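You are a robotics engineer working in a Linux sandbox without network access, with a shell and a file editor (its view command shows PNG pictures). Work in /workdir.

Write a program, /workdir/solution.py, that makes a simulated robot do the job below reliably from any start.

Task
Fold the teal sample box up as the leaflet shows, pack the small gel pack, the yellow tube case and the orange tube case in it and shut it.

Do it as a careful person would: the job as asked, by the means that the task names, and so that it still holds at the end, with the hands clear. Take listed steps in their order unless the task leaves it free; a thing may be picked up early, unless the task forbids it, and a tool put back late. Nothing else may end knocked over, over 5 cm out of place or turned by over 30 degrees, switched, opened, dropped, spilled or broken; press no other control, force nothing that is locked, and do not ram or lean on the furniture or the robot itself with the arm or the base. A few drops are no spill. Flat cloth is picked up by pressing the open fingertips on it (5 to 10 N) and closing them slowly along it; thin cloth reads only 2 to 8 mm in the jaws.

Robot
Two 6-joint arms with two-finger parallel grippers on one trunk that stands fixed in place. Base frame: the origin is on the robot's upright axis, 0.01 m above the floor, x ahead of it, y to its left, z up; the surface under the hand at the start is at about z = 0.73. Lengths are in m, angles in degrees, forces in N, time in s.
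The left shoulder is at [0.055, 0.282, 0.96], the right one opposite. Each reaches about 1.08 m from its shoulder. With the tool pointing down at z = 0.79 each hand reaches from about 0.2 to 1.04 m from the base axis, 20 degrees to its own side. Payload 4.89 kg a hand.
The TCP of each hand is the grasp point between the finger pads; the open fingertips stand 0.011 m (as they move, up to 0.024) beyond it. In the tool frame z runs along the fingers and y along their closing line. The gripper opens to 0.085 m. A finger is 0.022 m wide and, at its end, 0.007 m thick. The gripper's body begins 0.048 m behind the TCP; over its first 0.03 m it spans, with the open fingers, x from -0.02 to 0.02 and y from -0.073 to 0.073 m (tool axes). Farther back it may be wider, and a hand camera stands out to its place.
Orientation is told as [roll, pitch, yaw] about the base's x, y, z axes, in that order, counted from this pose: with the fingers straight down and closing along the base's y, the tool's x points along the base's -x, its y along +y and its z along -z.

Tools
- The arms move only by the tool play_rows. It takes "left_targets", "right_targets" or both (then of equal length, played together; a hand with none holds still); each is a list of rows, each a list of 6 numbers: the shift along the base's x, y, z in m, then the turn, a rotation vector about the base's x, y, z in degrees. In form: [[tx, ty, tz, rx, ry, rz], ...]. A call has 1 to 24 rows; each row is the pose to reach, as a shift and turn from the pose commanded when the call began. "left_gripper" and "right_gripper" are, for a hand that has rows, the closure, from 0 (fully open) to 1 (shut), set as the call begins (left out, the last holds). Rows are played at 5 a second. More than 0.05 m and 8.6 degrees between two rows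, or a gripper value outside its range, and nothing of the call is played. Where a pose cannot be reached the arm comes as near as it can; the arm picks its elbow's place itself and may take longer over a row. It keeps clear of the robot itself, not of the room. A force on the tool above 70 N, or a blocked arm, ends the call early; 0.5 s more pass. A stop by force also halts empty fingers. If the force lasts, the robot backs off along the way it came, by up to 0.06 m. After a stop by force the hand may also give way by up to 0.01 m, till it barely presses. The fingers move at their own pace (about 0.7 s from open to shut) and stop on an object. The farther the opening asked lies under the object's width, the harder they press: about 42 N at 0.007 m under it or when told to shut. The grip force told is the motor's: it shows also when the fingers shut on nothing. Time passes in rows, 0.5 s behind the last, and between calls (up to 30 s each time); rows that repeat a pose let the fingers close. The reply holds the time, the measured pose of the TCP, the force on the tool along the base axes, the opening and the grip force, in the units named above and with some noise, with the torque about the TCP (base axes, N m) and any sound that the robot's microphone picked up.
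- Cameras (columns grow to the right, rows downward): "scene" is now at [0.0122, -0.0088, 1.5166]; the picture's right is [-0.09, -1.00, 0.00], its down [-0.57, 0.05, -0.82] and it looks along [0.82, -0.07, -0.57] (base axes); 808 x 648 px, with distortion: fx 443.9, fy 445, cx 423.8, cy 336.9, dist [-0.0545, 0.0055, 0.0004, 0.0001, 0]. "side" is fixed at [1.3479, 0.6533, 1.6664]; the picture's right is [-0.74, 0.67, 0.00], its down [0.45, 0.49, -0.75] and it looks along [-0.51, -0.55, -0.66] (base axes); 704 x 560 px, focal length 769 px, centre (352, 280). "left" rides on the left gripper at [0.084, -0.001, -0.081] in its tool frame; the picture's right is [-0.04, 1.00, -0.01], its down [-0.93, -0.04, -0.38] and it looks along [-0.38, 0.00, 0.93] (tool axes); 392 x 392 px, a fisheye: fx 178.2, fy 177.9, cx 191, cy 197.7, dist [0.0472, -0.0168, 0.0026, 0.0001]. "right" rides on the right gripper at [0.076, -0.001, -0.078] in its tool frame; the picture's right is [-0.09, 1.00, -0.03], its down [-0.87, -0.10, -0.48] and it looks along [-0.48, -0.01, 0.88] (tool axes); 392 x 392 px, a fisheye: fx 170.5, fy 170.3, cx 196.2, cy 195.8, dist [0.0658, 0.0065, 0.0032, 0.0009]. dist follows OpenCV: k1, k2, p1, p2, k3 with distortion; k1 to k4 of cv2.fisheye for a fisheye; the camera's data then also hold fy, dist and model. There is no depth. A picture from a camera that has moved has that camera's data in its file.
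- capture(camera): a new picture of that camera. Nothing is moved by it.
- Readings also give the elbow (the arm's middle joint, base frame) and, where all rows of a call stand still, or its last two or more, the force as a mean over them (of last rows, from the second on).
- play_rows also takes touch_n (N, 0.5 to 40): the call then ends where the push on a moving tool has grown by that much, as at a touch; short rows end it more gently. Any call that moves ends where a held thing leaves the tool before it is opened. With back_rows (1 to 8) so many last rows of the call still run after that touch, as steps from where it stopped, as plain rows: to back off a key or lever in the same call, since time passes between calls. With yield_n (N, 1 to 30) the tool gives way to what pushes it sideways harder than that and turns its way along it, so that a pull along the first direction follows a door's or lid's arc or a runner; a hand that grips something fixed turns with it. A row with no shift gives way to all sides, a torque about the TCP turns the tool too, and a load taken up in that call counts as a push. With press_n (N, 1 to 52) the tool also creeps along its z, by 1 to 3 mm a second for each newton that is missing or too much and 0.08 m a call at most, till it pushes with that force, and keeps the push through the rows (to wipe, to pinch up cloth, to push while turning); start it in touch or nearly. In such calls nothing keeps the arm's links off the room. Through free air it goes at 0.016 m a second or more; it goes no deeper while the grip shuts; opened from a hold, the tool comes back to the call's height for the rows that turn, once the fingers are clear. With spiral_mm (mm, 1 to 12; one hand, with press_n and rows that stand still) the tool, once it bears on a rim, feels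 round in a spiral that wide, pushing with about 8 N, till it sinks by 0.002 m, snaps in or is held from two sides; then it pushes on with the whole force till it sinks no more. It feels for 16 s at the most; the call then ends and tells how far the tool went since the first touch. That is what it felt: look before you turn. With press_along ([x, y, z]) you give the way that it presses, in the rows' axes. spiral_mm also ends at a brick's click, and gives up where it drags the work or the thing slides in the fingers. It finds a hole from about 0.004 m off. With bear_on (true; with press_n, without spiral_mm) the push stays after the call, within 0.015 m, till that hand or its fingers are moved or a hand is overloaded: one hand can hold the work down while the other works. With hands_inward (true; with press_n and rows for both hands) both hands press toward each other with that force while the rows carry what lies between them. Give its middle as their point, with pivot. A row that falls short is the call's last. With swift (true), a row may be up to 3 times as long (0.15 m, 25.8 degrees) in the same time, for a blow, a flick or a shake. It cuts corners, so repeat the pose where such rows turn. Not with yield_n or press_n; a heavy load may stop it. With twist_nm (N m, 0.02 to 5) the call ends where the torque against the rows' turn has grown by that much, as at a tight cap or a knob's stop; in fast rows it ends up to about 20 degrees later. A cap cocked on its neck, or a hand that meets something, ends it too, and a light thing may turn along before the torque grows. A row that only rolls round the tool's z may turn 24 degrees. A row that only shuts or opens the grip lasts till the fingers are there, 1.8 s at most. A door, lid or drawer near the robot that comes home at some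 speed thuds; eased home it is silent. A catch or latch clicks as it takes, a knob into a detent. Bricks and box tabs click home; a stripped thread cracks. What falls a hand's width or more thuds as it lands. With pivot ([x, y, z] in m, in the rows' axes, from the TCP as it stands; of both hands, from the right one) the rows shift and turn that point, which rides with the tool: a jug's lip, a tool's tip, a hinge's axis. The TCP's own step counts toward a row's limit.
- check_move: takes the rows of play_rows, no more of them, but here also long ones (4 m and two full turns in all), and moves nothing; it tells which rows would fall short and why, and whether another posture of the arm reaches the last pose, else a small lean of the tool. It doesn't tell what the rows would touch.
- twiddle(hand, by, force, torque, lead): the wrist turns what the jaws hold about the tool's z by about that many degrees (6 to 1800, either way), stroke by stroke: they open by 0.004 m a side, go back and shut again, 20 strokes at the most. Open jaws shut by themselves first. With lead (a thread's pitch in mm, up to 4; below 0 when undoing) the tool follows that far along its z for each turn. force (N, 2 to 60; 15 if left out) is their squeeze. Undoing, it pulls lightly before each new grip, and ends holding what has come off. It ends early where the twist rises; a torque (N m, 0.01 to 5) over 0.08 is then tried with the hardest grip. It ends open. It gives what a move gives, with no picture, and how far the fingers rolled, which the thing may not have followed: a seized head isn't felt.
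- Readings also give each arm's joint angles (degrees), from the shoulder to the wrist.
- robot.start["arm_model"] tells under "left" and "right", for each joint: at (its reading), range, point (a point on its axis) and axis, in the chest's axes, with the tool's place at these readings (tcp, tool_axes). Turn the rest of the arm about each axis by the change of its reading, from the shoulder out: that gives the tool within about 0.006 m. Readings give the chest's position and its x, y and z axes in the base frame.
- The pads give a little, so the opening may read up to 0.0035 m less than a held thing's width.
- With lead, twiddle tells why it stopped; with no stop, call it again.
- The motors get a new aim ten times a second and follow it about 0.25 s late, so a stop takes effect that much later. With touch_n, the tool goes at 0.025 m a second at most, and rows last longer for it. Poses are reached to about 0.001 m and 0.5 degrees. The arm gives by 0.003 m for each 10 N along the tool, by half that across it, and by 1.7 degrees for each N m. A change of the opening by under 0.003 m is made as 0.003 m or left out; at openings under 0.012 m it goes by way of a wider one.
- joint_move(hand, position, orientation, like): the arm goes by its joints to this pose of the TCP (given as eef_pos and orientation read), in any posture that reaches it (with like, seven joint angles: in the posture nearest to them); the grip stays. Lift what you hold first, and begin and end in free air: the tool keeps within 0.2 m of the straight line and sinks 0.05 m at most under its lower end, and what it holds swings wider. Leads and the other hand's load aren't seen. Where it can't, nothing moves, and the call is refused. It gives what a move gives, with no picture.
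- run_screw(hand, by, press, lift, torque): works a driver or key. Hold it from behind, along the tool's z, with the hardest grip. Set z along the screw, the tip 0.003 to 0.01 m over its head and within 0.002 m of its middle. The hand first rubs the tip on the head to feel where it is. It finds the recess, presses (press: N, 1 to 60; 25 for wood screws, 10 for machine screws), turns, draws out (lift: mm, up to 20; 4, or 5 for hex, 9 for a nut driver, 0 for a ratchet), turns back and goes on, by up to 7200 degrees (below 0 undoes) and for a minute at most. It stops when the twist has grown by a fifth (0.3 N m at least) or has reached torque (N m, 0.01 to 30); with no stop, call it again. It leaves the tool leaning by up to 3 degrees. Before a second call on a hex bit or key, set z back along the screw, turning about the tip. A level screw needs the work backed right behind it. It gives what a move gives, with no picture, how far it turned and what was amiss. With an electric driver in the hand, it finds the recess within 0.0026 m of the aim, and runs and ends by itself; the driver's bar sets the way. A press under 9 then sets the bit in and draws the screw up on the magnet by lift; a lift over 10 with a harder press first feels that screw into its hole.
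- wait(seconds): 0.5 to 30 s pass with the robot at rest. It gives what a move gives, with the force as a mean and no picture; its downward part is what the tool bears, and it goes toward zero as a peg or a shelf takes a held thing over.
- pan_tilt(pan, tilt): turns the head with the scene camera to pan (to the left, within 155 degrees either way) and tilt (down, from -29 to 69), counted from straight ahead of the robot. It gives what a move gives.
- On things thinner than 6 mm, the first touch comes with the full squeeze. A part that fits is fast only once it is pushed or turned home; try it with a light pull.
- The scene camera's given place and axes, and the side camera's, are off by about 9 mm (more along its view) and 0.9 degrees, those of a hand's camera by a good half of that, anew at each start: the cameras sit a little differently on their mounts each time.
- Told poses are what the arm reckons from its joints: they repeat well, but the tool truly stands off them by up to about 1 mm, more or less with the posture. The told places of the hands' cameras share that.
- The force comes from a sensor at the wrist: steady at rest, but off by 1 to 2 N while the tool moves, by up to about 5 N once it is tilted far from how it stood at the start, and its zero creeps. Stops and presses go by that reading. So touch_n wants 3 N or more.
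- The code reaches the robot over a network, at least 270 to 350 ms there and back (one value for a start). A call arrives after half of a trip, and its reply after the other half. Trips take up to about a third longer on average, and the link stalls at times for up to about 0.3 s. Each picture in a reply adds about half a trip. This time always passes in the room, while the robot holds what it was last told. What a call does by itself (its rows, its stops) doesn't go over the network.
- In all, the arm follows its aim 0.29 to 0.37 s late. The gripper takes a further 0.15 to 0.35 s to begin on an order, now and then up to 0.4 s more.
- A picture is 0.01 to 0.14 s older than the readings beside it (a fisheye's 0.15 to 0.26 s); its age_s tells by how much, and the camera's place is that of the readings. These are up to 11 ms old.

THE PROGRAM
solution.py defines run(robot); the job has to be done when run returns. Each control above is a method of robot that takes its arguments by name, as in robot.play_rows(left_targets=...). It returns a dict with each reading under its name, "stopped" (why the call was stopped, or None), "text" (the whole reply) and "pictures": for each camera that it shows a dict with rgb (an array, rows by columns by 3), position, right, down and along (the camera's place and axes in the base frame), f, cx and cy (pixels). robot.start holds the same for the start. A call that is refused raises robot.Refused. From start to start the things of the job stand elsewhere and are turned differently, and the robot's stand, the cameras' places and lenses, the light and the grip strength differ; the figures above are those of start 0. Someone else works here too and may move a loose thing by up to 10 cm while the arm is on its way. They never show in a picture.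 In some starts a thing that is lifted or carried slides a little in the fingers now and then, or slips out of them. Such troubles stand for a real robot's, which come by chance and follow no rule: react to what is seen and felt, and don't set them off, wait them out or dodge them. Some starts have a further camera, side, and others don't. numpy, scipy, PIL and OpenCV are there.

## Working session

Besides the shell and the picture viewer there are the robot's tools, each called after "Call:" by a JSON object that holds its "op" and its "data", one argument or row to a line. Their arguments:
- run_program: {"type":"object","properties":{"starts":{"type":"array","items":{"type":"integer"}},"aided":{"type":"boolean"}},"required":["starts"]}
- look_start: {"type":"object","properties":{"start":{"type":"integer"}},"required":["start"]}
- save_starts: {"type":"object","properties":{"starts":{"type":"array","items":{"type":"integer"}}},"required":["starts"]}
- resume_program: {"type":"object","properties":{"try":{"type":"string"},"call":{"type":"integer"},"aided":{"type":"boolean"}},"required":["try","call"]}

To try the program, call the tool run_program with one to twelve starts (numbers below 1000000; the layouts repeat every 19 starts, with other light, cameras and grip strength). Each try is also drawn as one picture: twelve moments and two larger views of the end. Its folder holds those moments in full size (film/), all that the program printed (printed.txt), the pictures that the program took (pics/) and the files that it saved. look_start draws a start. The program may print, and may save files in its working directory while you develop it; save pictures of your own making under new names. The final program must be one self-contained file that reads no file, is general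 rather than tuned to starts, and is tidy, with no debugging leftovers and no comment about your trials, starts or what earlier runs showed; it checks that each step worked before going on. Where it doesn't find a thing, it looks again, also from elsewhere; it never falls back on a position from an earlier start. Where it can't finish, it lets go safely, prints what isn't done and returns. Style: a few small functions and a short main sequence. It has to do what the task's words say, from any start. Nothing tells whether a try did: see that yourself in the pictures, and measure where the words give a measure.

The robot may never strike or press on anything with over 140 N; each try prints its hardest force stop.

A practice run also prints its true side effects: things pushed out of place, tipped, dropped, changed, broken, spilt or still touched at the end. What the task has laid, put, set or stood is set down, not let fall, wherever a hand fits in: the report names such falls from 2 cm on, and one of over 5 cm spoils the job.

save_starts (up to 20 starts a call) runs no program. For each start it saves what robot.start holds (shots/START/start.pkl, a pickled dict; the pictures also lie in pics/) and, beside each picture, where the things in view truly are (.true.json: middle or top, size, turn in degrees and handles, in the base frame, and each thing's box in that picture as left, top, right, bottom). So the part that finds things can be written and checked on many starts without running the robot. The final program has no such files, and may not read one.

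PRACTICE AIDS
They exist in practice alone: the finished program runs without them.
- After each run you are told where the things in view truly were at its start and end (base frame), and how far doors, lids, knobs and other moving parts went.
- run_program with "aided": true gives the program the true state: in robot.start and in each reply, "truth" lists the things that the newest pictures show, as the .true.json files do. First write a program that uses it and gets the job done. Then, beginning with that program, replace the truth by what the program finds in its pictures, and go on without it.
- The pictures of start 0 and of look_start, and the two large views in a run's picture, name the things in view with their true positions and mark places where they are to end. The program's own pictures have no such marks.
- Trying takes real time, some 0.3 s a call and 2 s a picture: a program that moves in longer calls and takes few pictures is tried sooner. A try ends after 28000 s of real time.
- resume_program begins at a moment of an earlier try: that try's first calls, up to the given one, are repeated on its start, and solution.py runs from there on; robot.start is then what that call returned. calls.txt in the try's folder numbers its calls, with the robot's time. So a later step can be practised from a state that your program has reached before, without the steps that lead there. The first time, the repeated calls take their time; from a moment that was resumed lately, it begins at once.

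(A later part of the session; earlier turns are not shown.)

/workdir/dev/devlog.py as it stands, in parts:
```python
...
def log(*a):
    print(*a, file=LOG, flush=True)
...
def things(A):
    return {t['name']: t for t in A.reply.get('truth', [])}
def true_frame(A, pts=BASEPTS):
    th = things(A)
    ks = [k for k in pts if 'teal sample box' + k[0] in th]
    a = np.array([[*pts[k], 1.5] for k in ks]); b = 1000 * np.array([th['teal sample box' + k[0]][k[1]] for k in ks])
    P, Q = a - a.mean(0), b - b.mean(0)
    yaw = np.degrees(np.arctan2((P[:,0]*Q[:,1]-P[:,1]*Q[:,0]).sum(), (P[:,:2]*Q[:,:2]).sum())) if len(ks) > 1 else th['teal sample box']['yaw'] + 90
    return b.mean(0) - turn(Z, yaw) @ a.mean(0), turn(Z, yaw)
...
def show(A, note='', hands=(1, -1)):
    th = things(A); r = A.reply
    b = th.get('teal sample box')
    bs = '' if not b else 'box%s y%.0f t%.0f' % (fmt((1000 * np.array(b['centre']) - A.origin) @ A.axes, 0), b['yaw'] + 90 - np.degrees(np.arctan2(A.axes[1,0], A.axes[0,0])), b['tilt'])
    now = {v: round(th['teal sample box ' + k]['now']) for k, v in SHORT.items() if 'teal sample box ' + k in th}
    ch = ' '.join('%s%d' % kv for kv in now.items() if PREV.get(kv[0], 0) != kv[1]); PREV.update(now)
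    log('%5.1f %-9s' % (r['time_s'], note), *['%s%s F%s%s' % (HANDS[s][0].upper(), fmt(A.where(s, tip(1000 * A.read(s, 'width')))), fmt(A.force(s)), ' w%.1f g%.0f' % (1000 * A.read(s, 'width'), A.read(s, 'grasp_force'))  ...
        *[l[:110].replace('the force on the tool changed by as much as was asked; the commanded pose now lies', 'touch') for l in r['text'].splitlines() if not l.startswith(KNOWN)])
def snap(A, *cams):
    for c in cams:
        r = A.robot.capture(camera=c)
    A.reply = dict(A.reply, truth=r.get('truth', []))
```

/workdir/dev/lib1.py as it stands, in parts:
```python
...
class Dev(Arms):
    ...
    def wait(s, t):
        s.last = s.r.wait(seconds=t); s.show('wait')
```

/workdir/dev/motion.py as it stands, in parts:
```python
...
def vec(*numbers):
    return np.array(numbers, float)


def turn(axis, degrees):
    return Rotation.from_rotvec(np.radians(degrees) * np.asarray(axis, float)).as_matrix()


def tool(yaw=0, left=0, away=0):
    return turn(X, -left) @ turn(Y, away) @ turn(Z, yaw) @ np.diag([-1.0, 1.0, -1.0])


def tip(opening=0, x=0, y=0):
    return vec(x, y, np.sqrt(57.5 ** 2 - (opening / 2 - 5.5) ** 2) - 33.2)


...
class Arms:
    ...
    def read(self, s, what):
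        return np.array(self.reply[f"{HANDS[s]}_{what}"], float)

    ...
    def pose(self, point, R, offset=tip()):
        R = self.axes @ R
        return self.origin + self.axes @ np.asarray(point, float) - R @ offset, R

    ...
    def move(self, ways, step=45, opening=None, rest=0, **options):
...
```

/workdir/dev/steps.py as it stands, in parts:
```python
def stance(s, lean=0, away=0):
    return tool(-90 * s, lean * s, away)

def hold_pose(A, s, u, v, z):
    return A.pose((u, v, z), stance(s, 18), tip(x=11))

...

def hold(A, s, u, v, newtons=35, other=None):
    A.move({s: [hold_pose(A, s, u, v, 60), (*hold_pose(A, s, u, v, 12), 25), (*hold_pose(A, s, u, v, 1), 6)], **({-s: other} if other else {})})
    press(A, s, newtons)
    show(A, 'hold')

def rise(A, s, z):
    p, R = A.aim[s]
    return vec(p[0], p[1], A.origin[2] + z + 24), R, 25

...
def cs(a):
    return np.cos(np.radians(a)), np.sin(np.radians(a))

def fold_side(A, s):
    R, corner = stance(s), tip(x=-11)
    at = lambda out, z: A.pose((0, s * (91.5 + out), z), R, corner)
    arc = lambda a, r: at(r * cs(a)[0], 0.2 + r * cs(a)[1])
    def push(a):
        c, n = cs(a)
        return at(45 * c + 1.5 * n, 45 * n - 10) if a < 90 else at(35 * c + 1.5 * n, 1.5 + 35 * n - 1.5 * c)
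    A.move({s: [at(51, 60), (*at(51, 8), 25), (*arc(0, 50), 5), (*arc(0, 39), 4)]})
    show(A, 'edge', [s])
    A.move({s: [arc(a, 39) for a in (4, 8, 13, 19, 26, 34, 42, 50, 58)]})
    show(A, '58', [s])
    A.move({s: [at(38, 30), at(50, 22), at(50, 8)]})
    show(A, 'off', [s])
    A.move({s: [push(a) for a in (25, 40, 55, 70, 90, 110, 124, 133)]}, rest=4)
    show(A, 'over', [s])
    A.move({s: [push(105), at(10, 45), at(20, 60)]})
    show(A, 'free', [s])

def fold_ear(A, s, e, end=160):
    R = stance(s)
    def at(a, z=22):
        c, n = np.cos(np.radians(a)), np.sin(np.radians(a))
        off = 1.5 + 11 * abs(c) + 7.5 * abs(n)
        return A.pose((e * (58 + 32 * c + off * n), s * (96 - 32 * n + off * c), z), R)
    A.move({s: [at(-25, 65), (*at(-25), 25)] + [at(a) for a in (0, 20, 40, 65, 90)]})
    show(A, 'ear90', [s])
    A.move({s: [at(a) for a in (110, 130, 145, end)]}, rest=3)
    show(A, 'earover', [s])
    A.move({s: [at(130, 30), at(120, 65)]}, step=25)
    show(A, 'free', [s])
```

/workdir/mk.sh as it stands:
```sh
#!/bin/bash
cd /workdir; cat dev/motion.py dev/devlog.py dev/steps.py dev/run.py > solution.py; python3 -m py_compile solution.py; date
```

```bash
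cd /workdir; for d in $(ls -d runs/* | tail -2); do echo $d; cat $d/log.txt; done
```

```text
runs/012_start0
  6.1 press     L(20.2 111.0 6.1) F(-1.4 -0.5 7.8) R(19.7 -111.3 5.6) F(-1.3 0.7 7.1) box(0 0 1) y1 t0 
  9.1 dragged   L(22.7 111.4 6.2) F(4.0 -0.1 6.1) R(20.5 -111.7 5.6) F(-0.2 -0.3 7.4) box(21 2 2) y-4 t0 
 10.6           L(20.2 111.5 30.8) F(0.2 -0.5 -0.1) R(19.6 -111.4 30.9) F(-0.7 1.1 -1.5) box(20 2 2) y-4 t0 
 15.4 hold      L(0.5 -0.6 5.6) F(-9.9 2.5 34.4) R(6.9 -113.2 31.4) F(-0.6 0.8 -0.7) box(-0 0 1) y0 t0 
 18.7 edge      R(0.3 -147.2 1.0) F(-0.4 -15.7 2.2) box(1 0 1) y0 t0 
 22.4 58        R(0.3 -123.0 33.7) F(0.1 -0.1 -0.3) box(1 0 1) y0 t0 
 24.0 off       R(-0.0 -152.6 8.2) F(0.2 0.0 0.8) box(1 0 1) y0 t0 
 27.4 over      R(-0.3 -79.8 28.0) F(0.2 0.3 -0.4) box(1 0 1) y0 t0 
 29.0 free      R(0.1 -122.3 59.6) F(0.4 1.2 -0.6) box(1 0 1) y0 t0 
 35.4 hold      L(-0.7 129.3 47.9) F(-0.1 -0.3 -0.2) R(0.6 -9.4 5.4) F(-10.3 -3.9 35.0) box(1 0 1) y0 t0 
 38.6 edge      L(1.2 148.5 -0.0) F(-6.7 20.7 34.7) box(1 0 1) y0 t0 
 42.4 58        L(-0.2 122.9 17.2) F(-0.4 0.6 0.0) box(2 -5 1) y1 t0 
 44.0 off       L(-0.1 151.9 -0.0) F(-5.3 -0.9 19.9) box(2 -5 1) y1 t0 
 47.4 over      L(0.1 80.1 11.4) F(-0.5 0.2 0.9) box(3 -10 1) y1 t0 LS1
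 49.1 free      L(-0.6 122.5 43.5) F(-0.7 -0.2 0.1) box(3 -10 1) y1 t0 
 51.9 ear90     L(-67.6 63.9 5.5) F(-0.7 0.2 -0.4) box(3 -9 1) y1 t0 
 54.4 earover   L(-33.0 71.3 5.2) F(-1.1 -0.4 0.0) box(3 -9 1) y1 t0 
 56.0 free      L(-54.2 61.8 48.5) F(0.0 -0.3 0.1) box(3 -9 1) y1 t0 
 59.3 ear90     L(66.7 63.8 5.4) F(-0.4 0.4 0.6) box(3 -9 1) y1 t0 
 61.7 earover   L(29.0 76.7 5.4) F(-0.3 -0.5 0.6) box(3 -9 1) y1 t0 
 63.6 free      L(53.9 61.3 48.7) F(-0.7 -0.6 -0.2) box(3 -9 1) y1 t0 
 63.6           L(53.9 61.3 48.7) F(-0.7 -0.6 -0.2) R(4.1 -12.2 5.0) F(-3.5 -8.7 33.2) box(3 -9 1) y1 t0 
runs/012_start3
  5.5 press     L(20.2 111.5 6.2) F(-2.3 0.7 9.9) R(20.4 -111.7 6.3) F(-2.1 -0.3 9.5) box(0 0 2) y0 t0 
  7.7 dragged   L(19.8 111.8 6.0) F(-5.3 0.9 10.2) R(21.3 -112.0 6.1) F(-1.0 -0.6 9.1) box(-9 0 2) y1 t0 
  8.9           L(19.9 111.4 30.6) F(0.7 0.4 0.2) R(20.1 -112.2 30.8) F(-0.4 -0.2 0.4) box(-9 0 2) y1 t0 
 13.5 hold      L(0.3 -1.0 5.7) F(-9.0 0.7 35.0) R(25.2 -112.2 31.5) F(-0.5 0.2 0.7) box(1 0 2) y-1 t0 
 16.6 edge      R(0.2 -146.6 1.1) F(-0.2 -12.9 2.7) box(1 0 2) y-1 t0 
 19.3 58        R(0.2 -127.4 37.8) F(0.5 -11.2 9.8) box(1 1 2) y-1 t0 RS55
 20.8 off       R(-0.5 -152.8 8.7) F(-0.2 0.2 0.2) box(1 1 2) y-1 t0 RS24
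 24.1 over      R(-0.3 -80.0 29.7) F(0.7 -1.7 2.7) box(2 1 2) y-1 t0 RS130
 26.4 free      R(0.2 -122.1 59.6) F(0.0 0.2 -0.2) box(2 1 2) y-1 t0 RS68
 32.3 hold      L(-1.6 129.8 48.3) F(0.3 -0.4 0.8) R(1.0 -9.2 5.9) F(-10.4 -3.2 35.0) box(2 1 2) y-1 t0 
 35.4 edge      L(1.5 148.5 0.4) F(-5.1 21.4 37.0) box(2 1 2) y-1 t0 
 39.0 58        L(-0.6 124.4 18.0) F(-0.8 1.0 0.2) box(2 -7 2) y0 t0 LS2
 40.5 off       L(0.3 153.3 0.1) F(-3.4 0.6 19.9) box(3 -6 2) y0 t0 
 43.7 over      L(-0.1 81.0 12.2) F(1.1 2.5 0.0) box(5 -24 2) y0 t0 LS90
 45.2 free      L(-0.0 123.7 44.1) F(-0.4 0.2 -0.2) box(5 -23 2) y0 t0 LS46
 48.0 ear90     L(-67.7 64.5 8.7) F(-5.8 1.9 6.7) box(5 -23 2) y0 t0 LS78 LFE97
 50.2 earover   L(-33.8 70.6 7.4) F(-3.0 -3.1 4.1) box(8 -21 2) y-3 t0 LS17 LFE172
 51.8 free      L(-54.3 62.4 48.9) F(0.1 1.3 -0.1) box(8 -20 2) y-3 t0 LS33 LFE98
 54.8 ear90     L(75.4 74.0 8.1) F(20.9 21.7 1.2) box(2 -24 2) y0 t0 LS94 LFE94 LBE34
 57.1 earover   L(30.0 79.0 8.2) F(3.8 4.8 2.9) box(-11 -34 2) y11 t0 LS90 LFE93 LBE22
 58.8 free      L(53.2 62.0 49.0) F(-0.3 0.1 0.1) box(-6 -40 2) y6 t0 LS94 LFE94 LBE30
 58.8           L(53.2 62.0 49.0) F(-0.3 0.1 0.1) R(5.2 -13.7 5.5) F(-0.6 -12.3 32.8) box(-6 -40 2) y6 t0 
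```

```bash
cd /workdir; cut -c1-150 runs/012_start0/calls.txt | head -12; cat > dev/run.py <<'EOF'


def run(robot):
    A = Arms(robot)
    A.origin, A.axes = true_frame(A)
    s = -1
    R, corner = stance(s), tip(x=-11)
    at = lambda out, z: A.pose((0, s * (91.5 + out), z), R, corner)
    A.move({s: [at(51, 30), (*at(51, 8), 25), (*at(51, 3), 5)]})
    for z in (2, 1, 0, -1, -2, -0.5):
        A.move({s: [at(51, z)]}, rest=2)
        show(A, 'z%.1f' % z, [s])
    A.move({s: [(*at(39, -0.5), 4)]}, rest=2)
    show(A, 'edge')
    for z in (0.5, 1.5, 2.5, 3.5, 4.5, 6, 8, 10, 13, 16):
        A.move({s: [at(np.sqrt(39 ** 2 - z * z), z)]})
        show(A, 'z%.1f' % z, [s])
        log(A.read(s, 'moment'), things(A).get('teal sample box right side', {}).get('now'))
EOF
./mk.sh
```

```text
1 1.4 s pan_tilt
2 6.1 s play_rows
3 9.1 s play_rows
4 10.6 s play_rows
5 10.9 s capture
6 13.6 s play_rows
7 15.4 s play_rows
8 18.7 s play_rows
9 22.4 s play_rows
10 24.0 s play_rows
11 27.4 s play_rows
12 29.0 s play_rows
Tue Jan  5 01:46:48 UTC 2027
```

Call:
{"op": "resume_program", "data": {
  "try": "012_start0",
  "call": 7,
  "aided": true
}}

```text
start 0: the program ran to its end; ended at 43 s after 18 calls; force stops 0; side effects: sb box is still touched; sb box right side is still touched; picture: runs/013_start0/film.png
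truly, at the start (base frame, m): teal sample box middle [0.756, 0.013, 0.732], turned -100.0 degrees; small gel pack middle [0.74, 0.238, 0.739]; teal sample box inside top [0.757, 0.012, 0.733], turned -100.0 degrees; yellow tube case middle [0.891, -0.203, 0.741], turned -7.0 degrees; orange tube case middle [0.666, -0.204, 0.741], turned -158.0 degrees; teal sample box left front ear middle [0.691, 0.14, 0.732], turned to -0.0 degrees (shut 90.0, open 0.0); teal sample box left side middle [0.776, 0.125, 0.732], turned to 0.0 degrees (shut 90.0, open 0.0); teal sample box wall top middle [0.647, 0.032, 0.732], turned to -0.0 degrees (shut 90.0, open 0.0); teal sample box inner wall middle [0.622, 0.037, 0.732], turned to 0.0 degrees (shut 90.0, open 0.0); teal sample box front wall middle [0.673, 0.028, 0.732], turned to -0.0 degrees (shut 90.0, open 0.0); teal sample box left back ear middle [0.858, 0.11, 0.732], turned to 0.0 degrees (shut 90.0, open 0.0); teal sample box back wall middle [0.838, -0.003, 0.732], turned to -0.0 degrees (shut 90.0, open 0.0); teal sample box right front ear middle [0.65, -0.084, 0.732], turned to -0.0 degrees (shut 90.0, open 0.0); teal sample box left lid wing middle [0.937, 0.085, 0.732], turned to 0.0 degrees (shut 90.0, open 0.0); teal sample box right side middle [0.735, -0.1, 0.732], turned to 0.0 degrees (shut 90.0, open 0.0); teal lab t-shirt middle [0.96, 0.484, 0.776], its own corners (two of the hem, then the upper outer ends) [[1.002, 0.582, 0.732], [0.984, 0.551, 0.732], [0.921, 0.582, 0.761], [0.934, 0.58, 0.734]], the middle of its top edge [0.938, 0.426, 0.809], 12% lying open
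truly, at the end (base frame, m): teal sample box middle [0.687, 0.016, 0.732], turned -94.0 degrees; small gel pack middle [0.74, 0.238, 0.739]; teal sample box inside top [0.688, 0.016, 0.733], turned -94.0 degrees; yellow tube case middle [0.891, -0.203, 0.741], turned -7.0 degrees; orange tube case middle [0.666, -0.204, 0.741], turned -158.0 degrees; teal sample box right side middle [0.678, -0.097, 0.739], turned to 19.6 degrees (shut 90.0, open 0.0); teal sample box back wall middle [0.771, 0.01, 0.732], turned to 0.0 degrees (shut 90.0, open 0.0); teal sample box front wall middle [0.603, 0.022, 0.732], turned to 0.0 degrees (shut 90.0, open 0.0); teal sample box right back ear middle [0.762, -0.103, 0.739], turned to 0.1 degrees (shut 90.0, open 0.0); teal sample box right front ear middle [0.592, -0.09, 0.739], turned to 0.0 degrees (shut 90.0, open 0.0); teal sample box left side middle [0.695, 0.13, 0.732], turned to 0.0 degrees (shut 90.0, open 0.0); teal sample box wall top middle [0.577, 0.024, 0.732], turned to 0.0 degrees (shut 90.0, open 0.0); teal sample box left back ear middle [0.779, 0.123, 0.732], turned to 0.1 degrees (shut 90.0, open 0.0); teal sample box inner wall middle [0.551, 0.026, 0.732], turned to -0.0 degrees (shut 90.0, open 0.0); teal sample box left front ear middle [0.609, 0.136, 0.732], turned to 0.0 degrees (shut 90.0, open 0.0); teal sample box lid middle [0.849, 0.004, 0.732], turned to -0.0 degrees (shut 90.0, open 0.0)
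truly, parts that move: teal sample box left front ear turns from 90 (shut) to 0 (open) degrees: -0 at the start, -0 to -0 on the way, 0 at the end; teal sample box left side turns from 90 (shut) to 0 (open) degrees: 0 at the start, 0 to 0 on the way, 0 at the end; teal sample box wall top turns from 90 (shut) to 0 (open) degrees: -0 at the start, -0 to -0 on the way, 0 at the end; teal sample box inner wall turns from 90 (shut) to 0 (open) degrees: 0 at the start, 0 to 0 on the way, -0 at the end; teal sample box front wall turns from 90 (shut) to 0 (open) degrees: -0 at the start, -0 to -0 on the way, 0 at the end; teal sample box left back ear turns from 90 (shut) to 0 (open) degrees: 0 at the start, 0 to 0.1 on the way, 0.1 at the end; teal sample box back wall turns from 90 (shut) to 0 (open) degrees: -0 at the start, -0 to -0 on the way, 0 at the end; teal sample box right front ear turns from 90 (shut) to 0 (open) degrees: -0 at the start, -0 to -0 on the way, 0 at the end
```

```bash
cd /workdir; for d in $(ls -d runs/* | tail -1); do echo $d; cat $d/log.txt; done
```

```text
runs/013_start0
 20.3 z2.0      R(0.9 -153.7 1.1) F(0.3 0.5 0.4) box(-0 0 1) y0 t0 
 21.9 z1.0      R(0.6 -153.8 0.3) F(0.3 0.0 0.3) box(1 0 1) y0 t0 
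 23.6 z0.0      R(1.1 -153.7 -0.2) F(0.2 0.0 1.4) box(1 -1 1) y0 t0 
 25.2 z-1.0     R(1.1 -153.7 -0.3) F(-1.3 -0.7 3.5) box(1 -1 1) y0 t0 
 26.8 z-2.0     R(1.2 -153.7 -0.3) F(-2.2 -1.0 6.0) box(1 -1 1) y0 t0 
 28.4 z-0.5     R(1.2 -153.7 -0.3) F(-1.5 -0.4 3.7) box(1 -1 1) y0 t0 
 30.6 edge      L(0.9 -0.7 5.7) F(-8.4 2.3 33.6) R(1.7 -147.2 -0.3) F(1.6 -15.6 2.3) box(1 0 1) y0 t0 
 31.9 z0.5      R(1.8 -147.1 -0.3) F(1.8 -16.0 2.0) box(1 0 1) y0 t0 
[-0.33  0.15 -0.01] -0.0
 33.1 z1.5      R(1.8 -146.9 -0.3) F(2.4 -15.9 0.0) box(1 0 1) y0 t0 
[-0.33  0.09 -0.01] 0.0
 34.4 z2.5      R(1.6 -146.9 0.2) F(3.0 -15.8 -0.8) box(1 0 1) y0 t0 RS1
[-0.32  0.13 -0.01] 0.6
 35.7 z3.5      R(1.8 -146.7 2.0) F(2.1 -12.8 -1.1) box(1 0 1) y0 t0 RS3
[-0.34  0.02 -0.05] 2.8
 36.9 z4.5      R(1.9 -146.5 2.8) F(2.6 -12.8 -1.3) box(1 0 1) y0 t0 RS4
[-0.32  0.08 -0.04] 3.7
 38.1 z6.0      R(1.7 -146.3 4.3) F(3.0 -14.7 -0.5) box(1 0 1) y0 t0 RS6
[-0.46  0.09 -0.04] 5.8
 39.3 z8.0      R(1.8 -145.8 6.1) F(2.7 -14.5 -0.2) box(0 1 1) y0 t0 RS8
[-0.44  0.04 -0.06] 8.1
 40.5 z10.0     R(1.9 -145.5 8.2) F(2.9 -15.3 -1.1) box(1 2 1) y0 t0 RS10
[-0.37  0.02 -0.05] 10.5
 41.8 z13.0     R(1.9 -144.7 11.3) F(3.3 -14.6 -1.6) box(1 2 1) y0 t0 RS15
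[-0.31  0.04 -0.07] 14.9
 43.1 z16.0     R(1.7 -143.9 14.6) F(2.4 -14.9 0.0) box(1 2 1) y0 t0 RS20
[-0.44  0.07 -0.03] 19.5
```

```bash
cd /workdir; python3 - <<'EOF'
import re
s=open('dev/steps.py').read()
a=s.index('def hold(A'); b=s.index('def rise')
s=s[:a]+'''def loaded(s, pose, newtons):
    p, R = pose
    out = (p - vec(60, 420 * s, 0)) * (1, 1, 0)
    return p - newtons * (0.11 * out / np.linalg.norm(out) + 0.47 * Z), R

def hold(A, s, u, v, newtons=35, other=None):
    down = hold_pose(A, s, u, v, 3)
    A.move({s: [hold_pose(A, s, u, v, 60), (*hold_pose(A, s, u, v, 12), 25), (*down, 5), (*loaded(s, down, newtons), 7)], **({-s: other} if other else {})})
    show(A, 'hold')

'''+s[b:]
s=s.replace("""(*arc(0, 50), 5), (*arc(0, 39), 4)]""","""(*at(51, -2), 5), (*at(39, -2), 4)]""")
s=s.replace("""[arc(a, 39) for a in (4, 8, 13, 19, 26, 34, 42, 50, 58)]""","""[arc(a, 39) for a in (2, 8, 16, 26, 36, 47, 58)]""")
open('dev/steps.py','w').write(s)
EOF
cat > dev/run.py <<'EOF'


def run(robot):
    A = Arms(robot)
    snap(A, 'scene')
    A.origin, A.axes = true_frame(A)
    hold(A, 1, 0, 10)
    fold_side(A, -1)
    fold_ear(A, -1, -1)
    fold_ear(A, -1, 1, 165)
    A.move({1: [(*hold_pose(A, 1, 0, 10, 3), 9), hold_pose(A, 1, 0, 10, 40), hold_pose(A, 1, 0, 140, 60)]})
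    hold(A, -1, 0, -15)
    fold_side(A, 1)
    fold_ear(A, 1, -1)
    fold_ear(A, 1, 1, 165)
    A.move({-1: [(*hold_pose(A, -1, 0, -15, 3), 9), hold_pose(A, -1, 0, -15, 70), hold_pose(A, -1, 0, -140, 90)], 1: [hold_pose(A, 1, 0, 140, 90)]})
    snap(A, 'scene', 'side')
    show(A)
EOF
./mk.sh
```

```text
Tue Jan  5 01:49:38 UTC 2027
```

Call:
{"op": "resume_program", "data": {
  "try": "012_start0",
  "call": 4,
  "aided": true
}}

```text
start 0: the program ran to its end; ended at 80 s after 29 calls; force stops 0; side effects: none; picture: runs/014_start0/film.png
truly, at the start (base frame, m): teal sample box middle [0.756, 0.013, 0.732], turned -100.0 degrees; small gel pack middle [0.74, 0.238, 0.739]; teal sample box inside top [0.757, 0.012, 0.733], turned -100.0 degrees; yellow tube case middle [0.891, -0.203, 0.741], turned -7.0 degrees; orange tube case middle [0.666, -0.204, 0.741], turned -158.0 degrees; teal sample box left front ear middle [0.691, 0.14, 0.732], turned to -0.0 degrees (shut 90.0, open 0.0); teal sample box left side middle [0.776, 0.125, 0.732], turned to 0.0 degrees (shut 90.0, open 0.0); teal sample box wall top middle [0.647, 0.032, 0.732], turned to -0.0 degrees (shut 90.0, open 0.0); teal sample box inner wall middle [0.622, 0.037, 0.732], turned to 0.0 degrees (shut 90.0, open 0.0); teal sample box front wall middle [0.673, 0.028, 0.732], turned to -0.0 degrees (shut 90.0, open 0.0); teal sample box left back ear middle [0.858, 0.11, 0.732], turned to 0.0 degrees (shut 90.0, open 0.0); teal sample box back wall middle [0.838, -0.003, 0.732], turned to -0.0 degrees (shut 90.0, open 0.0); teal sample box right front ear middle [0.65, -0.084, 0.732], turned to -0.0 degrees (shut 90.0, open 0.0); teal sample box left lid wing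 middle [0.937, 0.085, 0.732], turned to 0.0 degrees (shut 90.0, open 0.0); teal sample box right side middle [0.735, -0.1, 0.732], turned to 0.0 degrees (shut 90.0, open 0.0); teal lab t-shirt middle [0.96, 0.484, 0.776], its own corners (two of the hem, then the upper outer ends) [[1.002, 0.582, 0.732], [0.984, 0.551, 0.732], [0.921, 0.582, 0.761], [0.934, 0.58, 0.734]], the middle of its top edge [0.938, 0.426, 0.809], 12% lying open
truly, at the end (base frame, m): teal sample box middle [0.709, -0.013, 0.732], turned -97.0 degrees; small gel pack middle [0.74, 0.238, 0.739]; teal sample box inside top [0.71, -0.013, 0.733], turned -97.0 degrees; yellow tube case middle [0.891, -0.203, 0.741], turned -7.0 degrees; orange tube case middle [0.666, -0.204, 0.741], turned -158.0 degrees; teal sample box right side middle [0.697, -0.112, 0.753], turned to 67.7 degrees (shut 90.0, open 0.0); teal sample box right front ear middle [0.638, -0.079, 0.763], turned to 80.3 degrees (shut 90.0, open 0.0); teal sample box left side middle [0.72, 0.086, 0.753], turned to 68.9 degrees (shut 90.0, open 0.0); teal sample box right back ear middle [0.767, -0.098, 0.762], turned to 69.1 degrees (shut 90.0, open 0.0); teal sample box left front ear middle [0.634, 0.09, 0.755], turned to 13.7 degrees (shut 90.0, open 0.0); teal sample box left back ear middle [0.803, 0.077, 0.753], turned to 0.0 degrees (shut 90.0, open 0.0); teal sample box front wall middle [0.625, -0.003, 0.732], turned to 0.7 degrees (shut 90.0, open 0.0); teal sample box wall top middle [0.599, 0.0, 0.732], turned to 0.1 degrees (shut 90.0, open 0.0); teal sample box back wall middle [0.792, -0.022, 0.732], turned to -0.0 degrees (shut 90.0, open 0.0); teal sample box inner wall middle [0.574, 0.003, 0.733], turned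 to 0.7 degrees (shut 90.0, open 0.0); teal sample box right lid wing middle [0.862, -0.134, 0.732], turned to 0.0 degrees (shut 90.0, open 0.0)
truly, parts that move: teal sample box left front ear turns from 90 (shut) to 0 (open) degrees: -0 at the start, -0 to 35.7 on the way, 13.7 at the end; teal sample box left side turns from 90 (shut) to 0 (open) degrees: 0 at the start, 0 to 131.1 on the way, 68.9 at the end; teal sample box wall top turns from 90 (shut) to 0 (open) degrees: -0 at the start, -0.4 to 5 on the way, 0.1 at the end; teal sample box inner wall turns from 90 (shut) to 0 (open) degrees: 0 at the start, 0 to 0.7 on the way, 0.7 at the end; teal sample box front wall turns from 90 (shut) to 0 (open) degrees: -0 at the start, -7.3 to 0.7 on the way, 0.7 at the end; teal sample box left back ear turns from 90 (shut) to 0 (open) degrees: 0 at the start, 0 to 0.3 on the way, 0 at the end; teal sample box back wall turns from 90 (shut) to 0 (open) degrees: -0 at the start, -0 to 1.9 on the way, -0 at the end; teal sample box right front ear turns from 90 (shut) to 0 (open) degrees: -0 at the start, -0 to 152.1 on the way, 80.3 at the end
```

```bash
cd /workdir; cat > lg.sh <<'EOF'
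#!/bin/bash
cd /workdir; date; for d in $(ls -d runs/* | tail -${1:-1}); do echo $d; cat $d/log.txt; done
EOF
chmod +x lg.sh; ./lg.sh
```

```text
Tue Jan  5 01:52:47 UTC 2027
runs/014_start0
 14.2 hold      L(-0.5 -0.7 5.9) F(-4.2 -3.6 30.8) R(6.9 -113.0 31.4) F(-0.6 0.8 -0.8) box(-0 0 1) y0 t0 
 17.7 edge      R(0.2 -146.3 -0.2) F(-0.6 -12.3 3.2) box(0 1 1) y0 t0 
 20.1 58        R(0.1 -126.6 37.6) F(-2.7 -10.9 9.3) box(0 1 1) y0 t0 RS56
 21.8 off       R(-0.4 -152.0 9.1) F(0.1 0.3 0.6) box(0 1 1) y0 t0 RS25
 25.3 over      R(-0.2 -79.7 29.8) F(-0.4 -1.0 2.6) box(0 1 1) y0 t0 RS129
 27.8 free      R(-0.2 -122.6 60.3) F(0.6 0.3 -0.4) box(0 1 1) y0 t0 RS68
 30.6 ear90     R(-67.6 -63.4 22.3) F(-1.1 0.4 -0.1) box(0 1 1) y0 t0 RS85 RFE101
 33.1 earover   R(-32.3 -70.6 22.5) F(-0.7 1.3 0.4) box(0 1 1) y0 t0 RS62 RFE152
 34.8 free      R(-53.6 -61.3 64.8) F(0.6 0.9 -1.1) box(0 1 1) y0 t0 RS61 RFE81
 38.1 ear90     R(75.9 -65.0 42.7) F(10.9 -5.1 37.0) box(1 6 1) y7 t0 RS92 RFE80 RBE72
 40.5 earover   R(42.3 -68.6 42.4) F(19.8 9.2 34.0) box(-2 5 1) y6 t0 RBE132
 42.2 free      R(54.0 -61.0 65.4) F(0.8 1.3 -0.5) box(-2 4 1) y6 t0 RS68 RBE70
 47.5 hold      L(-0.7 129.2 64.8) F(0.1 -1.1 0.2) R(0.4 -3.9 5.4) F(-1.6 3.8 30.7) box(-1 3 1) y6 t0 RBE69
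 50.9 edge      L(0.5 148.0 0.2) F(0.3 19.9 2.0) box(-0 -1 1) y6 t0 
 53.3 58        L(2.4 126.7 39.1) F(3.0 10.1 9.2) box(-0 -1 1) y6 t0 LS60
 55.1 off       L(-0.0 152.2 9.7) F(-0.2 -0.3 -0.2) box(-0 -1 1) y6 t0 LS27
 58.6 over      L(0.5 80.1 29.6) F(0.6 3.0 1.3) box(-0 -1 1) y6 t0 LS131
 61.1 free      L(0.3 122.2 60.5) F(-1.0 0.3 0.1) box(-0 -1 1) y6 t0 LS69
 64.0 ear90     L(-75.3 70.5 24.2) F(-28.6 23.1 14.0) box(11 -10 3) y5 t2 LS106 LFE28 FW-7 WT5 BW2
 66.4 earover   L(-36.9 71.8 20.8) F(-12.4 5.1 0.7) box(30 -29 1) y-3 t0 LS93 LFE36 FW0 WT0 BW0
 68.0 free      L(-53.0 61.3 65.3) F(-0.3 0.3 -0.2) box(29 -29 1) y-2 t0 LS69 LFE14
 71.3 ear90     L(71.2 70.1 23.4) F(9.9 14.3 1.0) box(28 -29 1) y-2 t0 LS99 IW1
 73.8 earover   L(31.4 74.1 22.1) F(-0.7 1.8 0.3) box(27 -29 1) y-2 t0 LS94
 75.4 free      L(54.4 61.0 65.5) F(-0.8 0.8 -0.3) box(27 -29 1) y-2 t0 LS69 FW1
 78.8           L(0.2 129.6 93.9) F(0.3 -0.8 -0.4) R(0.6 -129.1 93.0) F(-1.3 1.1 -0.4) box(26 -26 1) y-3 t0 
```

```bash
cd /workdir; python3 - <<'EOF'
s=open('dev/steps.py').read()
s=s.replace("(25, 40, 55, 70, 90, 110, 124, 133)","(25, 40, 55, 70, 90, 110, 128, 140, 146)").replace("[push(105), at(10, 45), at(20, 60)]","[push(120), push(95), at(30, 35)]")
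a=s.index('def fold_ear')
s=s[:a]+'''def fold_ear(A, s, e, end=165):
    R = stance(s)
    r = 38 if e < 0 else 34
    def at(a, z=12):
        c, n = cs(a)
        off = 1.5 + 11 * abs(c) + 9 * abs(n)
        return A.pose((e * (58 + r * c + off * n), s * (95 - r * n + off * c), z), R)
    out = lambda z: A.pose((e * (58 + r), s * 135, z), R)
    A.move({s: [out(40), out(12)] + [at(a) for a in (-10, 10, 30, 50, 70, 90)]})
    show(A, 'ear90', [s])
    A.move({s: [at(a) for a in (110, 130, 150, end)]}, rest=3)
    show(A, 'earover', [s])
    A.move({s: [A.pose((e * 25, s * 58, 25), R), A.pose((e * 25, s * 62, 65), R), A.pose((0, s * 135, 60), R)]}, step=35)
    show(A, 'free', [s])

def chain(a, b, r):
    """Point on the inner wall's outer face, r from its crease, with the front wall at a and the roll at b."""
    d = lambda t: vec(-cs(t)[0], 0, cs(t)[1])
    return vec(-61.5, 0, 1.5) + 45 * d(a) + 7 * d(a + b / 2) + r * d(a + b) + 1.5 * d(a + b - 90)

def lift_front(A, s):
    R, corner = tool(), tip(x=-11)
    at = lambda out, z: A.pose((-61.5 - out, s * 12, z), R, corner)
    arc = lambda a, r: at(r * cs(a)[0], 0.2 + r * cs(a)[1])
    A.move({s: [at(104, 60), (*at(104, 8), 25), (*at(104, -2), 5), (*at(89, -2), 4)]})
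    show(A, 'edge', [s])
    A.move({s: [arc(a, 89) for a in (1, 4, 8, 13, 19, 26, 34, 42, 50, 58)]})
    show(A, '58', [s])
    A.move({s: [at(70, 74), at(100, 60)]})
    show(A, 'off', [s])

def fork(A, s):
    R, v = stance(s, 10), vec(0, s * 15, 0)
    pad = lambda a, drop: A.pose(chain(a, 0, 42) + v - drop * Z, R, tip(30, y=-s * 15))
    A.move({s: [A.pose(vec(-162, 0, 65) + v, R, tip(30, y=-s * 15)), A.pose(vec(-162, 0, 30) + v, R, tip(30, y=-s * 15))]}, opening=30)
    show(A, 'fork', [s])
    A.move({s: [pad(a, min(a * 0.4, 30)) for a in (25, 35, 45, 55, 65, 75, 85, 92)]})
    show(A, 'up', [s])
    grip = lambda a, b: A.pose(chain(a, b, 12) + v, turn(Y, a + b - 90) @ R, tip(5, y=-s * 1.5))
    A.move({s: [grip(90, 0)]}, opening=5, rest=3)
    show(A, 'grip', [s])
    A.move({s: [grip(a, b) for a, b in ((75, 22), (60, 45), (45, 68), (32, 90), (20, 110))]}, rest=2)
    show(A, 'bent', [s])
    A.move({s: [grip(a, b) for a, b in ((30, 85), (40, 55))]})
    show(A, 'back', [s])
    p, Rg = grip(40, 55)
    A.move({s: [(p, Rg), (p + 45 * Z, Rg, 15)]}, opening=60)
    show(A, 'out', [s])

def roll(A, s):
    R, v = turn(Y, -12) @ stance(s, 10), vec(0, s * 15, 0)
    back = lambda p: A.pose(p + v, R, tip(60, y=s * 37))
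    A.move({s: [back(vec(-125, 0, 95)), back(vec(-125, 0, 60))] + [back(chain(a, b, 32)) for a, b in ((40, 55), (52, 68), (65, 78), (78, 87), (88, 95))]}, step=25)
    show(A, 'flat', [s])
    pad = lambda p, w, lean: A.pose(p + v, turn(Y, lean) @ stance(s, 10), tip(w, y=s * w / 2))
    A.move({s: [pad(chain(88, b, 30), 60, -12) for b in (105, 125)]})
    show(A, 'down', [s])
    for w, b, lean in ((42, 135, -8), (26, 150, -4), (15, 170, 0), (9, 180, 0)):
        A.move({s: [pad(chain(90, b, 28), w, lean)]}, opening=w, rest=2)
        show(A, 'w%d' % w, [s])
'''
open('dev/steps.py','w').write(s)
EOF
cat > dev/run.py <<'EOF'


def run(robot):
    A = Arms(robot)
    snap(A, 'scene')
    A.origin, A.axes = true_frame(A)
    hold(A, -1, 0, -15)
    fold_side(A, 1)
    fold_ear(A, 1, -1)
    fold_ear(A, 1, 1)
    A.move({-1: [(*hold_pose(A, -1, 0, -15, 3), 9), hold_pose(A, -1, 0, -15, 40), A.pose((0, -150, 60), stance(-1))]})
    hold(A, 1, 0, 15)
    fold_side(A, -1)
    fold_ear(A, -1, 1)
    fold_ear(A, -1, -1)
    A.move({1: [(*hold_pose(A, 1, 0, 15, 3), 9), hold_pose(A, 1, 0, 15, 20)]})
    hold(A, 1, 40, 15)
    snap(A, 'scene', 'side')
    lift_front(A, -1)
    fork(A, -1)
    snap(A, 'scene', 'side')
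    roll(A, -1)
    snap(A, 'scene', 'side')
    show(A)
EOF
./mk.sh
```

```text
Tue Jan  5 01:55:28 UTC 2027
```

Call:
{"op": "resume_program", "data": {
  "try": "012_start0",
  "call": 4,
  "aided": true
}}

```text
start 0: the program ran to its end; ended at 123 s after 49 calls; force stops 0; side effects: sb box is still touched; sb box inner is still touched; picture: runs/015_start0/film.png
truly, at the start (base frame, m): teal sample box middle [0.756, 0.013, 0.732], turned -100.0 degrees; small gel pack middle [0.74, 0.238, 0.739]; teal sample box inside top [0.757, 0.012, 0.733], turned -100.0 degrees; yellow tube case middle [0.891, -0.203, 0.741], turned -7.0 degrees; orange tube case middle [0.666, -0.204, 0.741], turned -158.0 degrees; teal sample box left front ear middle [0.691, 0.14, 0.732], turned to -0.0 degrees (shut 90.0, open 0.0); teal sample box left side middle [0.776, 0.125, 0.732], turned to 0.0 degrees (shut 90.0, open 0.0); teal sample box wall top middle [0.647, 0.032, 0.732], turned to -0.0 degrees (shut 90.0, open 0.0); teal sample box inner wall middle [0.622, 0.037, 0.732], turned to 0.0 degrees (shut 90.0, open 0.0); teal sample box front wall middle [0.673, 0.028, 0.732], turned to -0.0 degrees (shut 90.0, open 0.0); teal sample box left back ear middle [0.858, 0.11, 0.732], turned to 0.0 degrees (shut 90.0, open 0.0); teal sample box back wall middle [0.838, -0.003, 0.732], turned to -0.0 degrees (shut 90.0, open 0.0); teal sample box right front ear middle [0.65, -0.084, 0.732], turned to -0.0 degrees (shut 90.0, open 0.0); teal sample box left lid wing middle [0.937, 0.085, 0.732], turned to 0.0 degrees (shut 90.0, open 0.0); teal sample box right side middle [0.735, -0.1, 0.732], turned to 0.0 degrees (shut 90.0, open 0.0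); teal lab t-shirt middle [0.96, 0.484, 0.776], its own corners (two of the hem, then the upper outer ends) [[1.002, 0.582, 0.732], [0.984, 0.551, 0.732], [0.921, 0.582, 0.761], [0.934, 0.58, 0.734]], the middle of its top edge [0.938, 0.426, 0.809], 12% lying open
truly, at the end (base frame, m): teal sample box middle [0.686, 0.016, 0.732], turned -94.0 degrees; small gel pack middle [0.74, 0.238, 0.739]; teal sample box inside top [0.688, 0.015, 0.733], turned -94.0 degrees; yellow tube case middle [0.891, -0.203, 0.741], turned -7.0 degrees; orange tube case middle [0.666, -0.204, 0.741], turned -158.0 degrees; teal sample box inner wall middle [0.609, 0.021, 0.745], turned to 18.7 degrees (shut 90.0, open 0.0); teal sample box front wall middle [0.603, 0.021, 0.736], turned to 10.5 degrees (shut 90.0, open 0.0); teal sample box back wall middle [0.771, 0.01, 0.732], turned to 0.0 degrees (shut 90.0, open 0.0); teal sample box right front ear middle [0.631, -0.056, 0.763], turned to 105.1 degrees (shut 90.0, open 0.0); teal sample box wall top middle [0.584, 0.022, 0.742], turned to 144.4 degrees (shut 90.0, open 0.0); teal sample box left back ear middle [0.751, 0.088, 0.762], turned to 86.9 degrees (shut 90.0, open 0.0); teal sample box right back ear middle [0.741, -0.065, 0.762], turned to 86.6 degrees (shut 90.0, open 0.0); teal sample box left front ear middle [0.641, 0.093, 0.763], turned to 105.1 degrees (shut 90.0, open 0.0); teal sample box left side middle [0.693, 0.116, 0.753], turned to 67.4 degrees (shut 90.0, open 0.0); teal sample box right side middle [0.68, -0.084, 0.753], turned to 67.4 degrees (shut 90.0, open 0.0); teal sample box lid middle [0.849, 0.005, 0.732], turned to -0.0 degrees (shut 90.0, open 0.0)
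truly, parts that move: teal sample box left front ear turns from 90 (shut) to 0 (open) degrees: -0 at the start, -8.7 to 164.7 on the way, 105.1 at the end; teal sample box left side turns from 90 (shut) to 0 (open) degrees: 0 at the start, 0 to 138.8 on the way, 67.4 at the end; teal sample box wall top turns from 90 (shut) to 0 (open) degrees: -0 at the start, -1.5 to 144.4 on the way, 144.4 at the end; teal sample box inner wall turns from 90 (shut) to 0 (open) degrees: 0 at the start, -2.1 to 25.4 on the way, 18.7 at the end; teal sample box front wall turns from 90 (shut) to 0 (open) degrees: -0 at the start, -0 to 44 on the way, 10.5 at the end; teal sample box left back ear turns from 90 (shut) to 0 (open) degrees: 0 at the start, -8.7 to 163.8 on the way, 86.9 at the end; teal sample box back wall turns from 90 (shut) to 0 (open) degrees: -0 at the start, -0 to -0 on the way, 0 at the end; teal sample box right front ear turns from 90 (shut) to 0 (open) degrees: -0 at the start, -9.6 to 163.7 on the way, 105.1 at the end
```

```bash
cd /workdir; ./lg.sh
```

```text
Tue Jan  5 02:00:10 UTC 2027
runs/015_start0
 14.2 hold      L(-8.6 109.4 31.9) F(0.3 -0.7 -0.2) R(-0.6 -4.4 5.4) F(-3.9 3.1 28.9) box(-0 0 1) y0 t0 
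 17.7 edge      L(0.7 146.4 0.2) F(-1.9 13.5 4.6) box(-0 -1 1) y0 t0 
 20.1 58        L(0.3 125.7 38.7) F(-2.3 11.3 9.9) box(-0 -2 1) y0 t0 LS58
 22.0 off       L(-0.4 152.2 9.5) F(-0.5 -0.6 -0.2) box(-0 -2 1) y0 t0 LS26
 25.6 over      L(0.4 74.8 26.1) F(-1.1 4.3 5.3) box(-0 -2 1) y0 t0 LS139 LFE-9 LBE-9
 28.1 free      L(0.7 132.1 35.6) F(-0.4 -0.8 0.2) box(-0 -2 1) y0 t0 LS74 LFE-1 LBE-1
 31.5 ear90     L(-68.4 56.3 12.2) F(-1.6 1.2 0.2) box(-0 -2 1) y0 t0 LS92 LFE99
 33.9 earover   L(-24.5 70.5 12.3) F(-1.6 -0.6 -0.5) box(-0 -2 1) y0 t0 LS69 LFE165
 36.2 free      L(0.1 134.4 61.0) F(-0.4 0.4 0.0) box(-0 -2 1) y0 t0 LS67 LFE87
 39.2 ear90     L(69.5 59.9 12.7) F(0.2 1.4 0.6) box(-0 -2 1) y0 t0 LS92 LBE99
 41.6 earover   L(28.9 71.4 12.8) F(-0.2 -1.0 0.9) box(-0 -2 1) y0 t0 LS69 LBE164
 43.8 free      L(0.3 134.1 61.0) F(0.3 0.1 -0.4) box(-0 -2 1) y0 t0 LS67 LBE87
 49.3 hold      L(0.6 4.0 5.8) F(-1.0 -4.3 32.1) R(-0.3 -150.0 60.6) F(0.5 1.0 0.4) box(-0 -2 1) y0 t0 
 52.3 edge      R(0.1 -147.5 -0.3) F(-1.9 -16.0 5.8) box(-0 0 1) y0 t0 
 54.8 58        R(0.2 -127.1 37.7) F(-2.1 -11.2 9.5) box(0 1 1) y0 t0 RS57
 56.4 off       R(-0.6 -152.5 9.0) F(0.5 0.6 0.0) box(0 1 1) y0 t0 RS26
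 60.1 over      R(-0.4 -75.4 25.4) F(-1.9 -6.2 4.6) box(0 1 1) y0 t0 RS139 RFE-10 RBE-10
 62.7 free      R(-0.2 -132.5 35.3) F(-0.2 0.9 0.0) box(0 1 1) y0 t0 RS74 RFE0 RBE0
 65.7 ear90     R(68.9 -60.4 12.2) F(1.8 0.0 0.3) box(0 1 1) y0 t0 RS92 RBE101
 68.1 earover   R(28.8 -71.2 12.1) F(0.5 1.5 0.4) box(0 1 1) y0 t0 RS69 RBE163
 70.3 free      R(-0.2 -134.6 59.9) F(-0.2 0.9 0.1) box(0 1 1) y0 t0 RS67 RBE87
 73.5 ear90     R(-68.4 -56.3 11.8) F(-1.1 0.5 0.1) box(0 1 1) y0 t0 RS91 RFE98
 75.9 earover   R(-24.8 -70.8 12.3) F(-0.7 1.7 -0.2) box(0 1 1) y0 t0 RS70 RFE164
 78.2 free      R(0.2 -133.8 60.0) F(0.4 0.5 -0.4) box(1 0 1) y0 t0 RS67 RFE87
 83.6 hold      L(40.5 4.2 5.7) F(0.7 -4.5 28.5) R(0.2 -135.0 60.0) F(0.8 0.7 0.3) box(1 0 1) y0 t0 
 89.9 edge      R(-166.7 -11.2 -3.5) F(-13.3 -0.7 1.3) box(1 0 1) y0 t0 FW1 WT-2 IW-2
 92.9 58        R(-121.5 -11.2 76.7) F(-4.6 1.0 3.4) box(2 1 1) y0 t0 FW44 WT16 IW13
 94.4 off       R(-172.0 -11.9 60.3) F(0.8 0.3 -0.3) box(2 1 1) y0 t0 FW17 WT2 IW0
 97.8 fork      R(-146.6 -14.9 30.4) F(-0.4 0.6 0.7) w30.0 g0 box(1 0 1) y0 t0 
100.5 up        R(-45.4 -14.3 66.3) F(-2.9 2.4 1.4) w30.4 g1 box(2 1 1) y0 t0 FW40 WT73 IW25
102.4 grip      R(-61.8 -14.8 65.7) F(-2.0 1.9 1.8) w4.8 g1 box(2 1 1) y0 t0 FW37 WT75 IW24
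105.0 bent      R(-95.8 -14.9 35.0) F(3.1 -1.0 2.9) w7.2 g7 box(2 1 1) y0 t0 FW5 WT86 IW25
107.1 back      R(-97.5 -14.9 49.3) F(-2.4 0.4 -0.3) w4.0 g3 box(2 1 1) y0 t0 FW23 WT63 IW14
109.9 out       R(-97.2 -15.5 99.4) F(0.5 -0.2 -0.9) w60.4 g0 box(2 1 1) y0 t0 FW18 WT45 IW11
114.3 flat      R(-62.2 -14.7 45.6) F(-4.6 1.9 3.4) w61.2 g2 box(0 1 1) y0 t0 FW13 WT89 IW19
115.8 down      R(-59.0 -14.6 31.8) F(-2.3 1.9 5.8) w61.2 g2 box(0 1 1) y0 t0 FW0 WT113 IW20
117.4 w42       R(-55.3 -14.5 28.1) F(-3.2 0.5 2.1) w42.4 g2 box(1 2 1) y0 t0 LFE97 RFE97 FW14 WT131 IW19
119.0 w26       R(-52.2 -14.9 24.3) F(-2.3 2.2 1.7) w26.4 g0 box(1 2 1) y0 t0 LFE105 RFE105 FW15 WT138
120.7 w15       R(-55.1 -15.1 20.8) F(-0.3 0.9 3.1) w14.9 g0 box(1 2 1) y0 t0 LFE103 RFE103 FW11 WT142
122.3 w9        R(-56.6 -15.2 19.3) F(-0.2 -0.6 3.5) w9.2 g0 box(0 1 1) y0 t0 LFE105 RFE105 WT144
122.3           L(41.3 5.2 5.7) F(3.2 -2.3 28.6) R(-56.6 -15.2 19.3) F(-0.2 -0.6 3.5) w9.2 g0 box(0 1 1) y0 t0 FW10
```

```bash
cd /workdir; cat runs/015_start0/calls.txt | awk '{printf "%s:%s:%s ", $1,$2,substr($4,1,1)}'; cat > dev/run.py <<'EOF'


def run(robot):
    A = Arms(robot)
    snap(A, 'scene')
    A.origin, A.axes = true_frame(A)
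    s = 1
    R, corner = stance(s), tip(x=-11)
    at = lambda out, z: A.pose((0, s * (91.5 + out), z), R, corner)
    def push(a):
        c, n = cs(a)
        return at(45 * c + 1.5 * n, 45 * n - 10) if a < 90 else at(35 * c + 1.5 * n, 1.5 + 35 * n - 1.5 * c)
    A.move({s: [push(130)]})
    for t in (1, 4, 10, 15):
        A.reply = robot.wait(seconds=t)
        show(A, 'wait', [s])
    for a in (115, 100, 85, 60):
        A.move({s: [push(a)]}, rest=2)
        show(A, 'a%d' % a, [s])
    A.move({s: [push(a) for a in (90, 110, 130, 110, 90, 70) * 4]})
    A.move({s: [push(50)]})
    show(A, 'cycled', [s])
    for a in (90, 110, 130, 150, 165, 180):
        A.move({s: [push(a)]}, rest=2)
        show(A, 'a%d' % a, [s])
    A.move({s: [push(a) for a in (150, 130, 110, 90, 60)]})
    show(A, 'free', [s])
EOF
./mk.sh
```

```text
1:1.4:p 2:6.1:p 3:9.1:p 4:10.6:p 5:10.9:c 6:14.2:p 7:17.7:p 8:20.1:p 9:22.0:p 10:25.6:p 11:28.1:p 12:31.5:p 13:33.9:p 14:36.2:p 15:39.2:p 16:41.6:p 17:43.8:p 18:46.3:p 19:49.3:p 20:52.3:p 21:54.8:p 22:56.4:p 23:60.1:p 24:62.7:p 25:65.7:p 26:68.1:p 27:70.3:p 28:73.5:p 29:75.9:p 30:78.2:p 31:80.7:p 32:83.6:p 33:83.9:c 34:84.4:c 35:89.9:p 36:92.9:p 37:94.4:p 38:97.8:p 39:100.5:p 40:102.4:p 41:105.0:p 42:107.1:p 43:109.9:p 44:110.3:c 45:110.9:c 46:114.3:p 47:115.8:p 48:117.4:p 49:119.0:p 50:120.7:p 51:122.3:p 52:122.6:c 53:123.1:c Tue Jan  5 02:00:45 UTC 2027
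```

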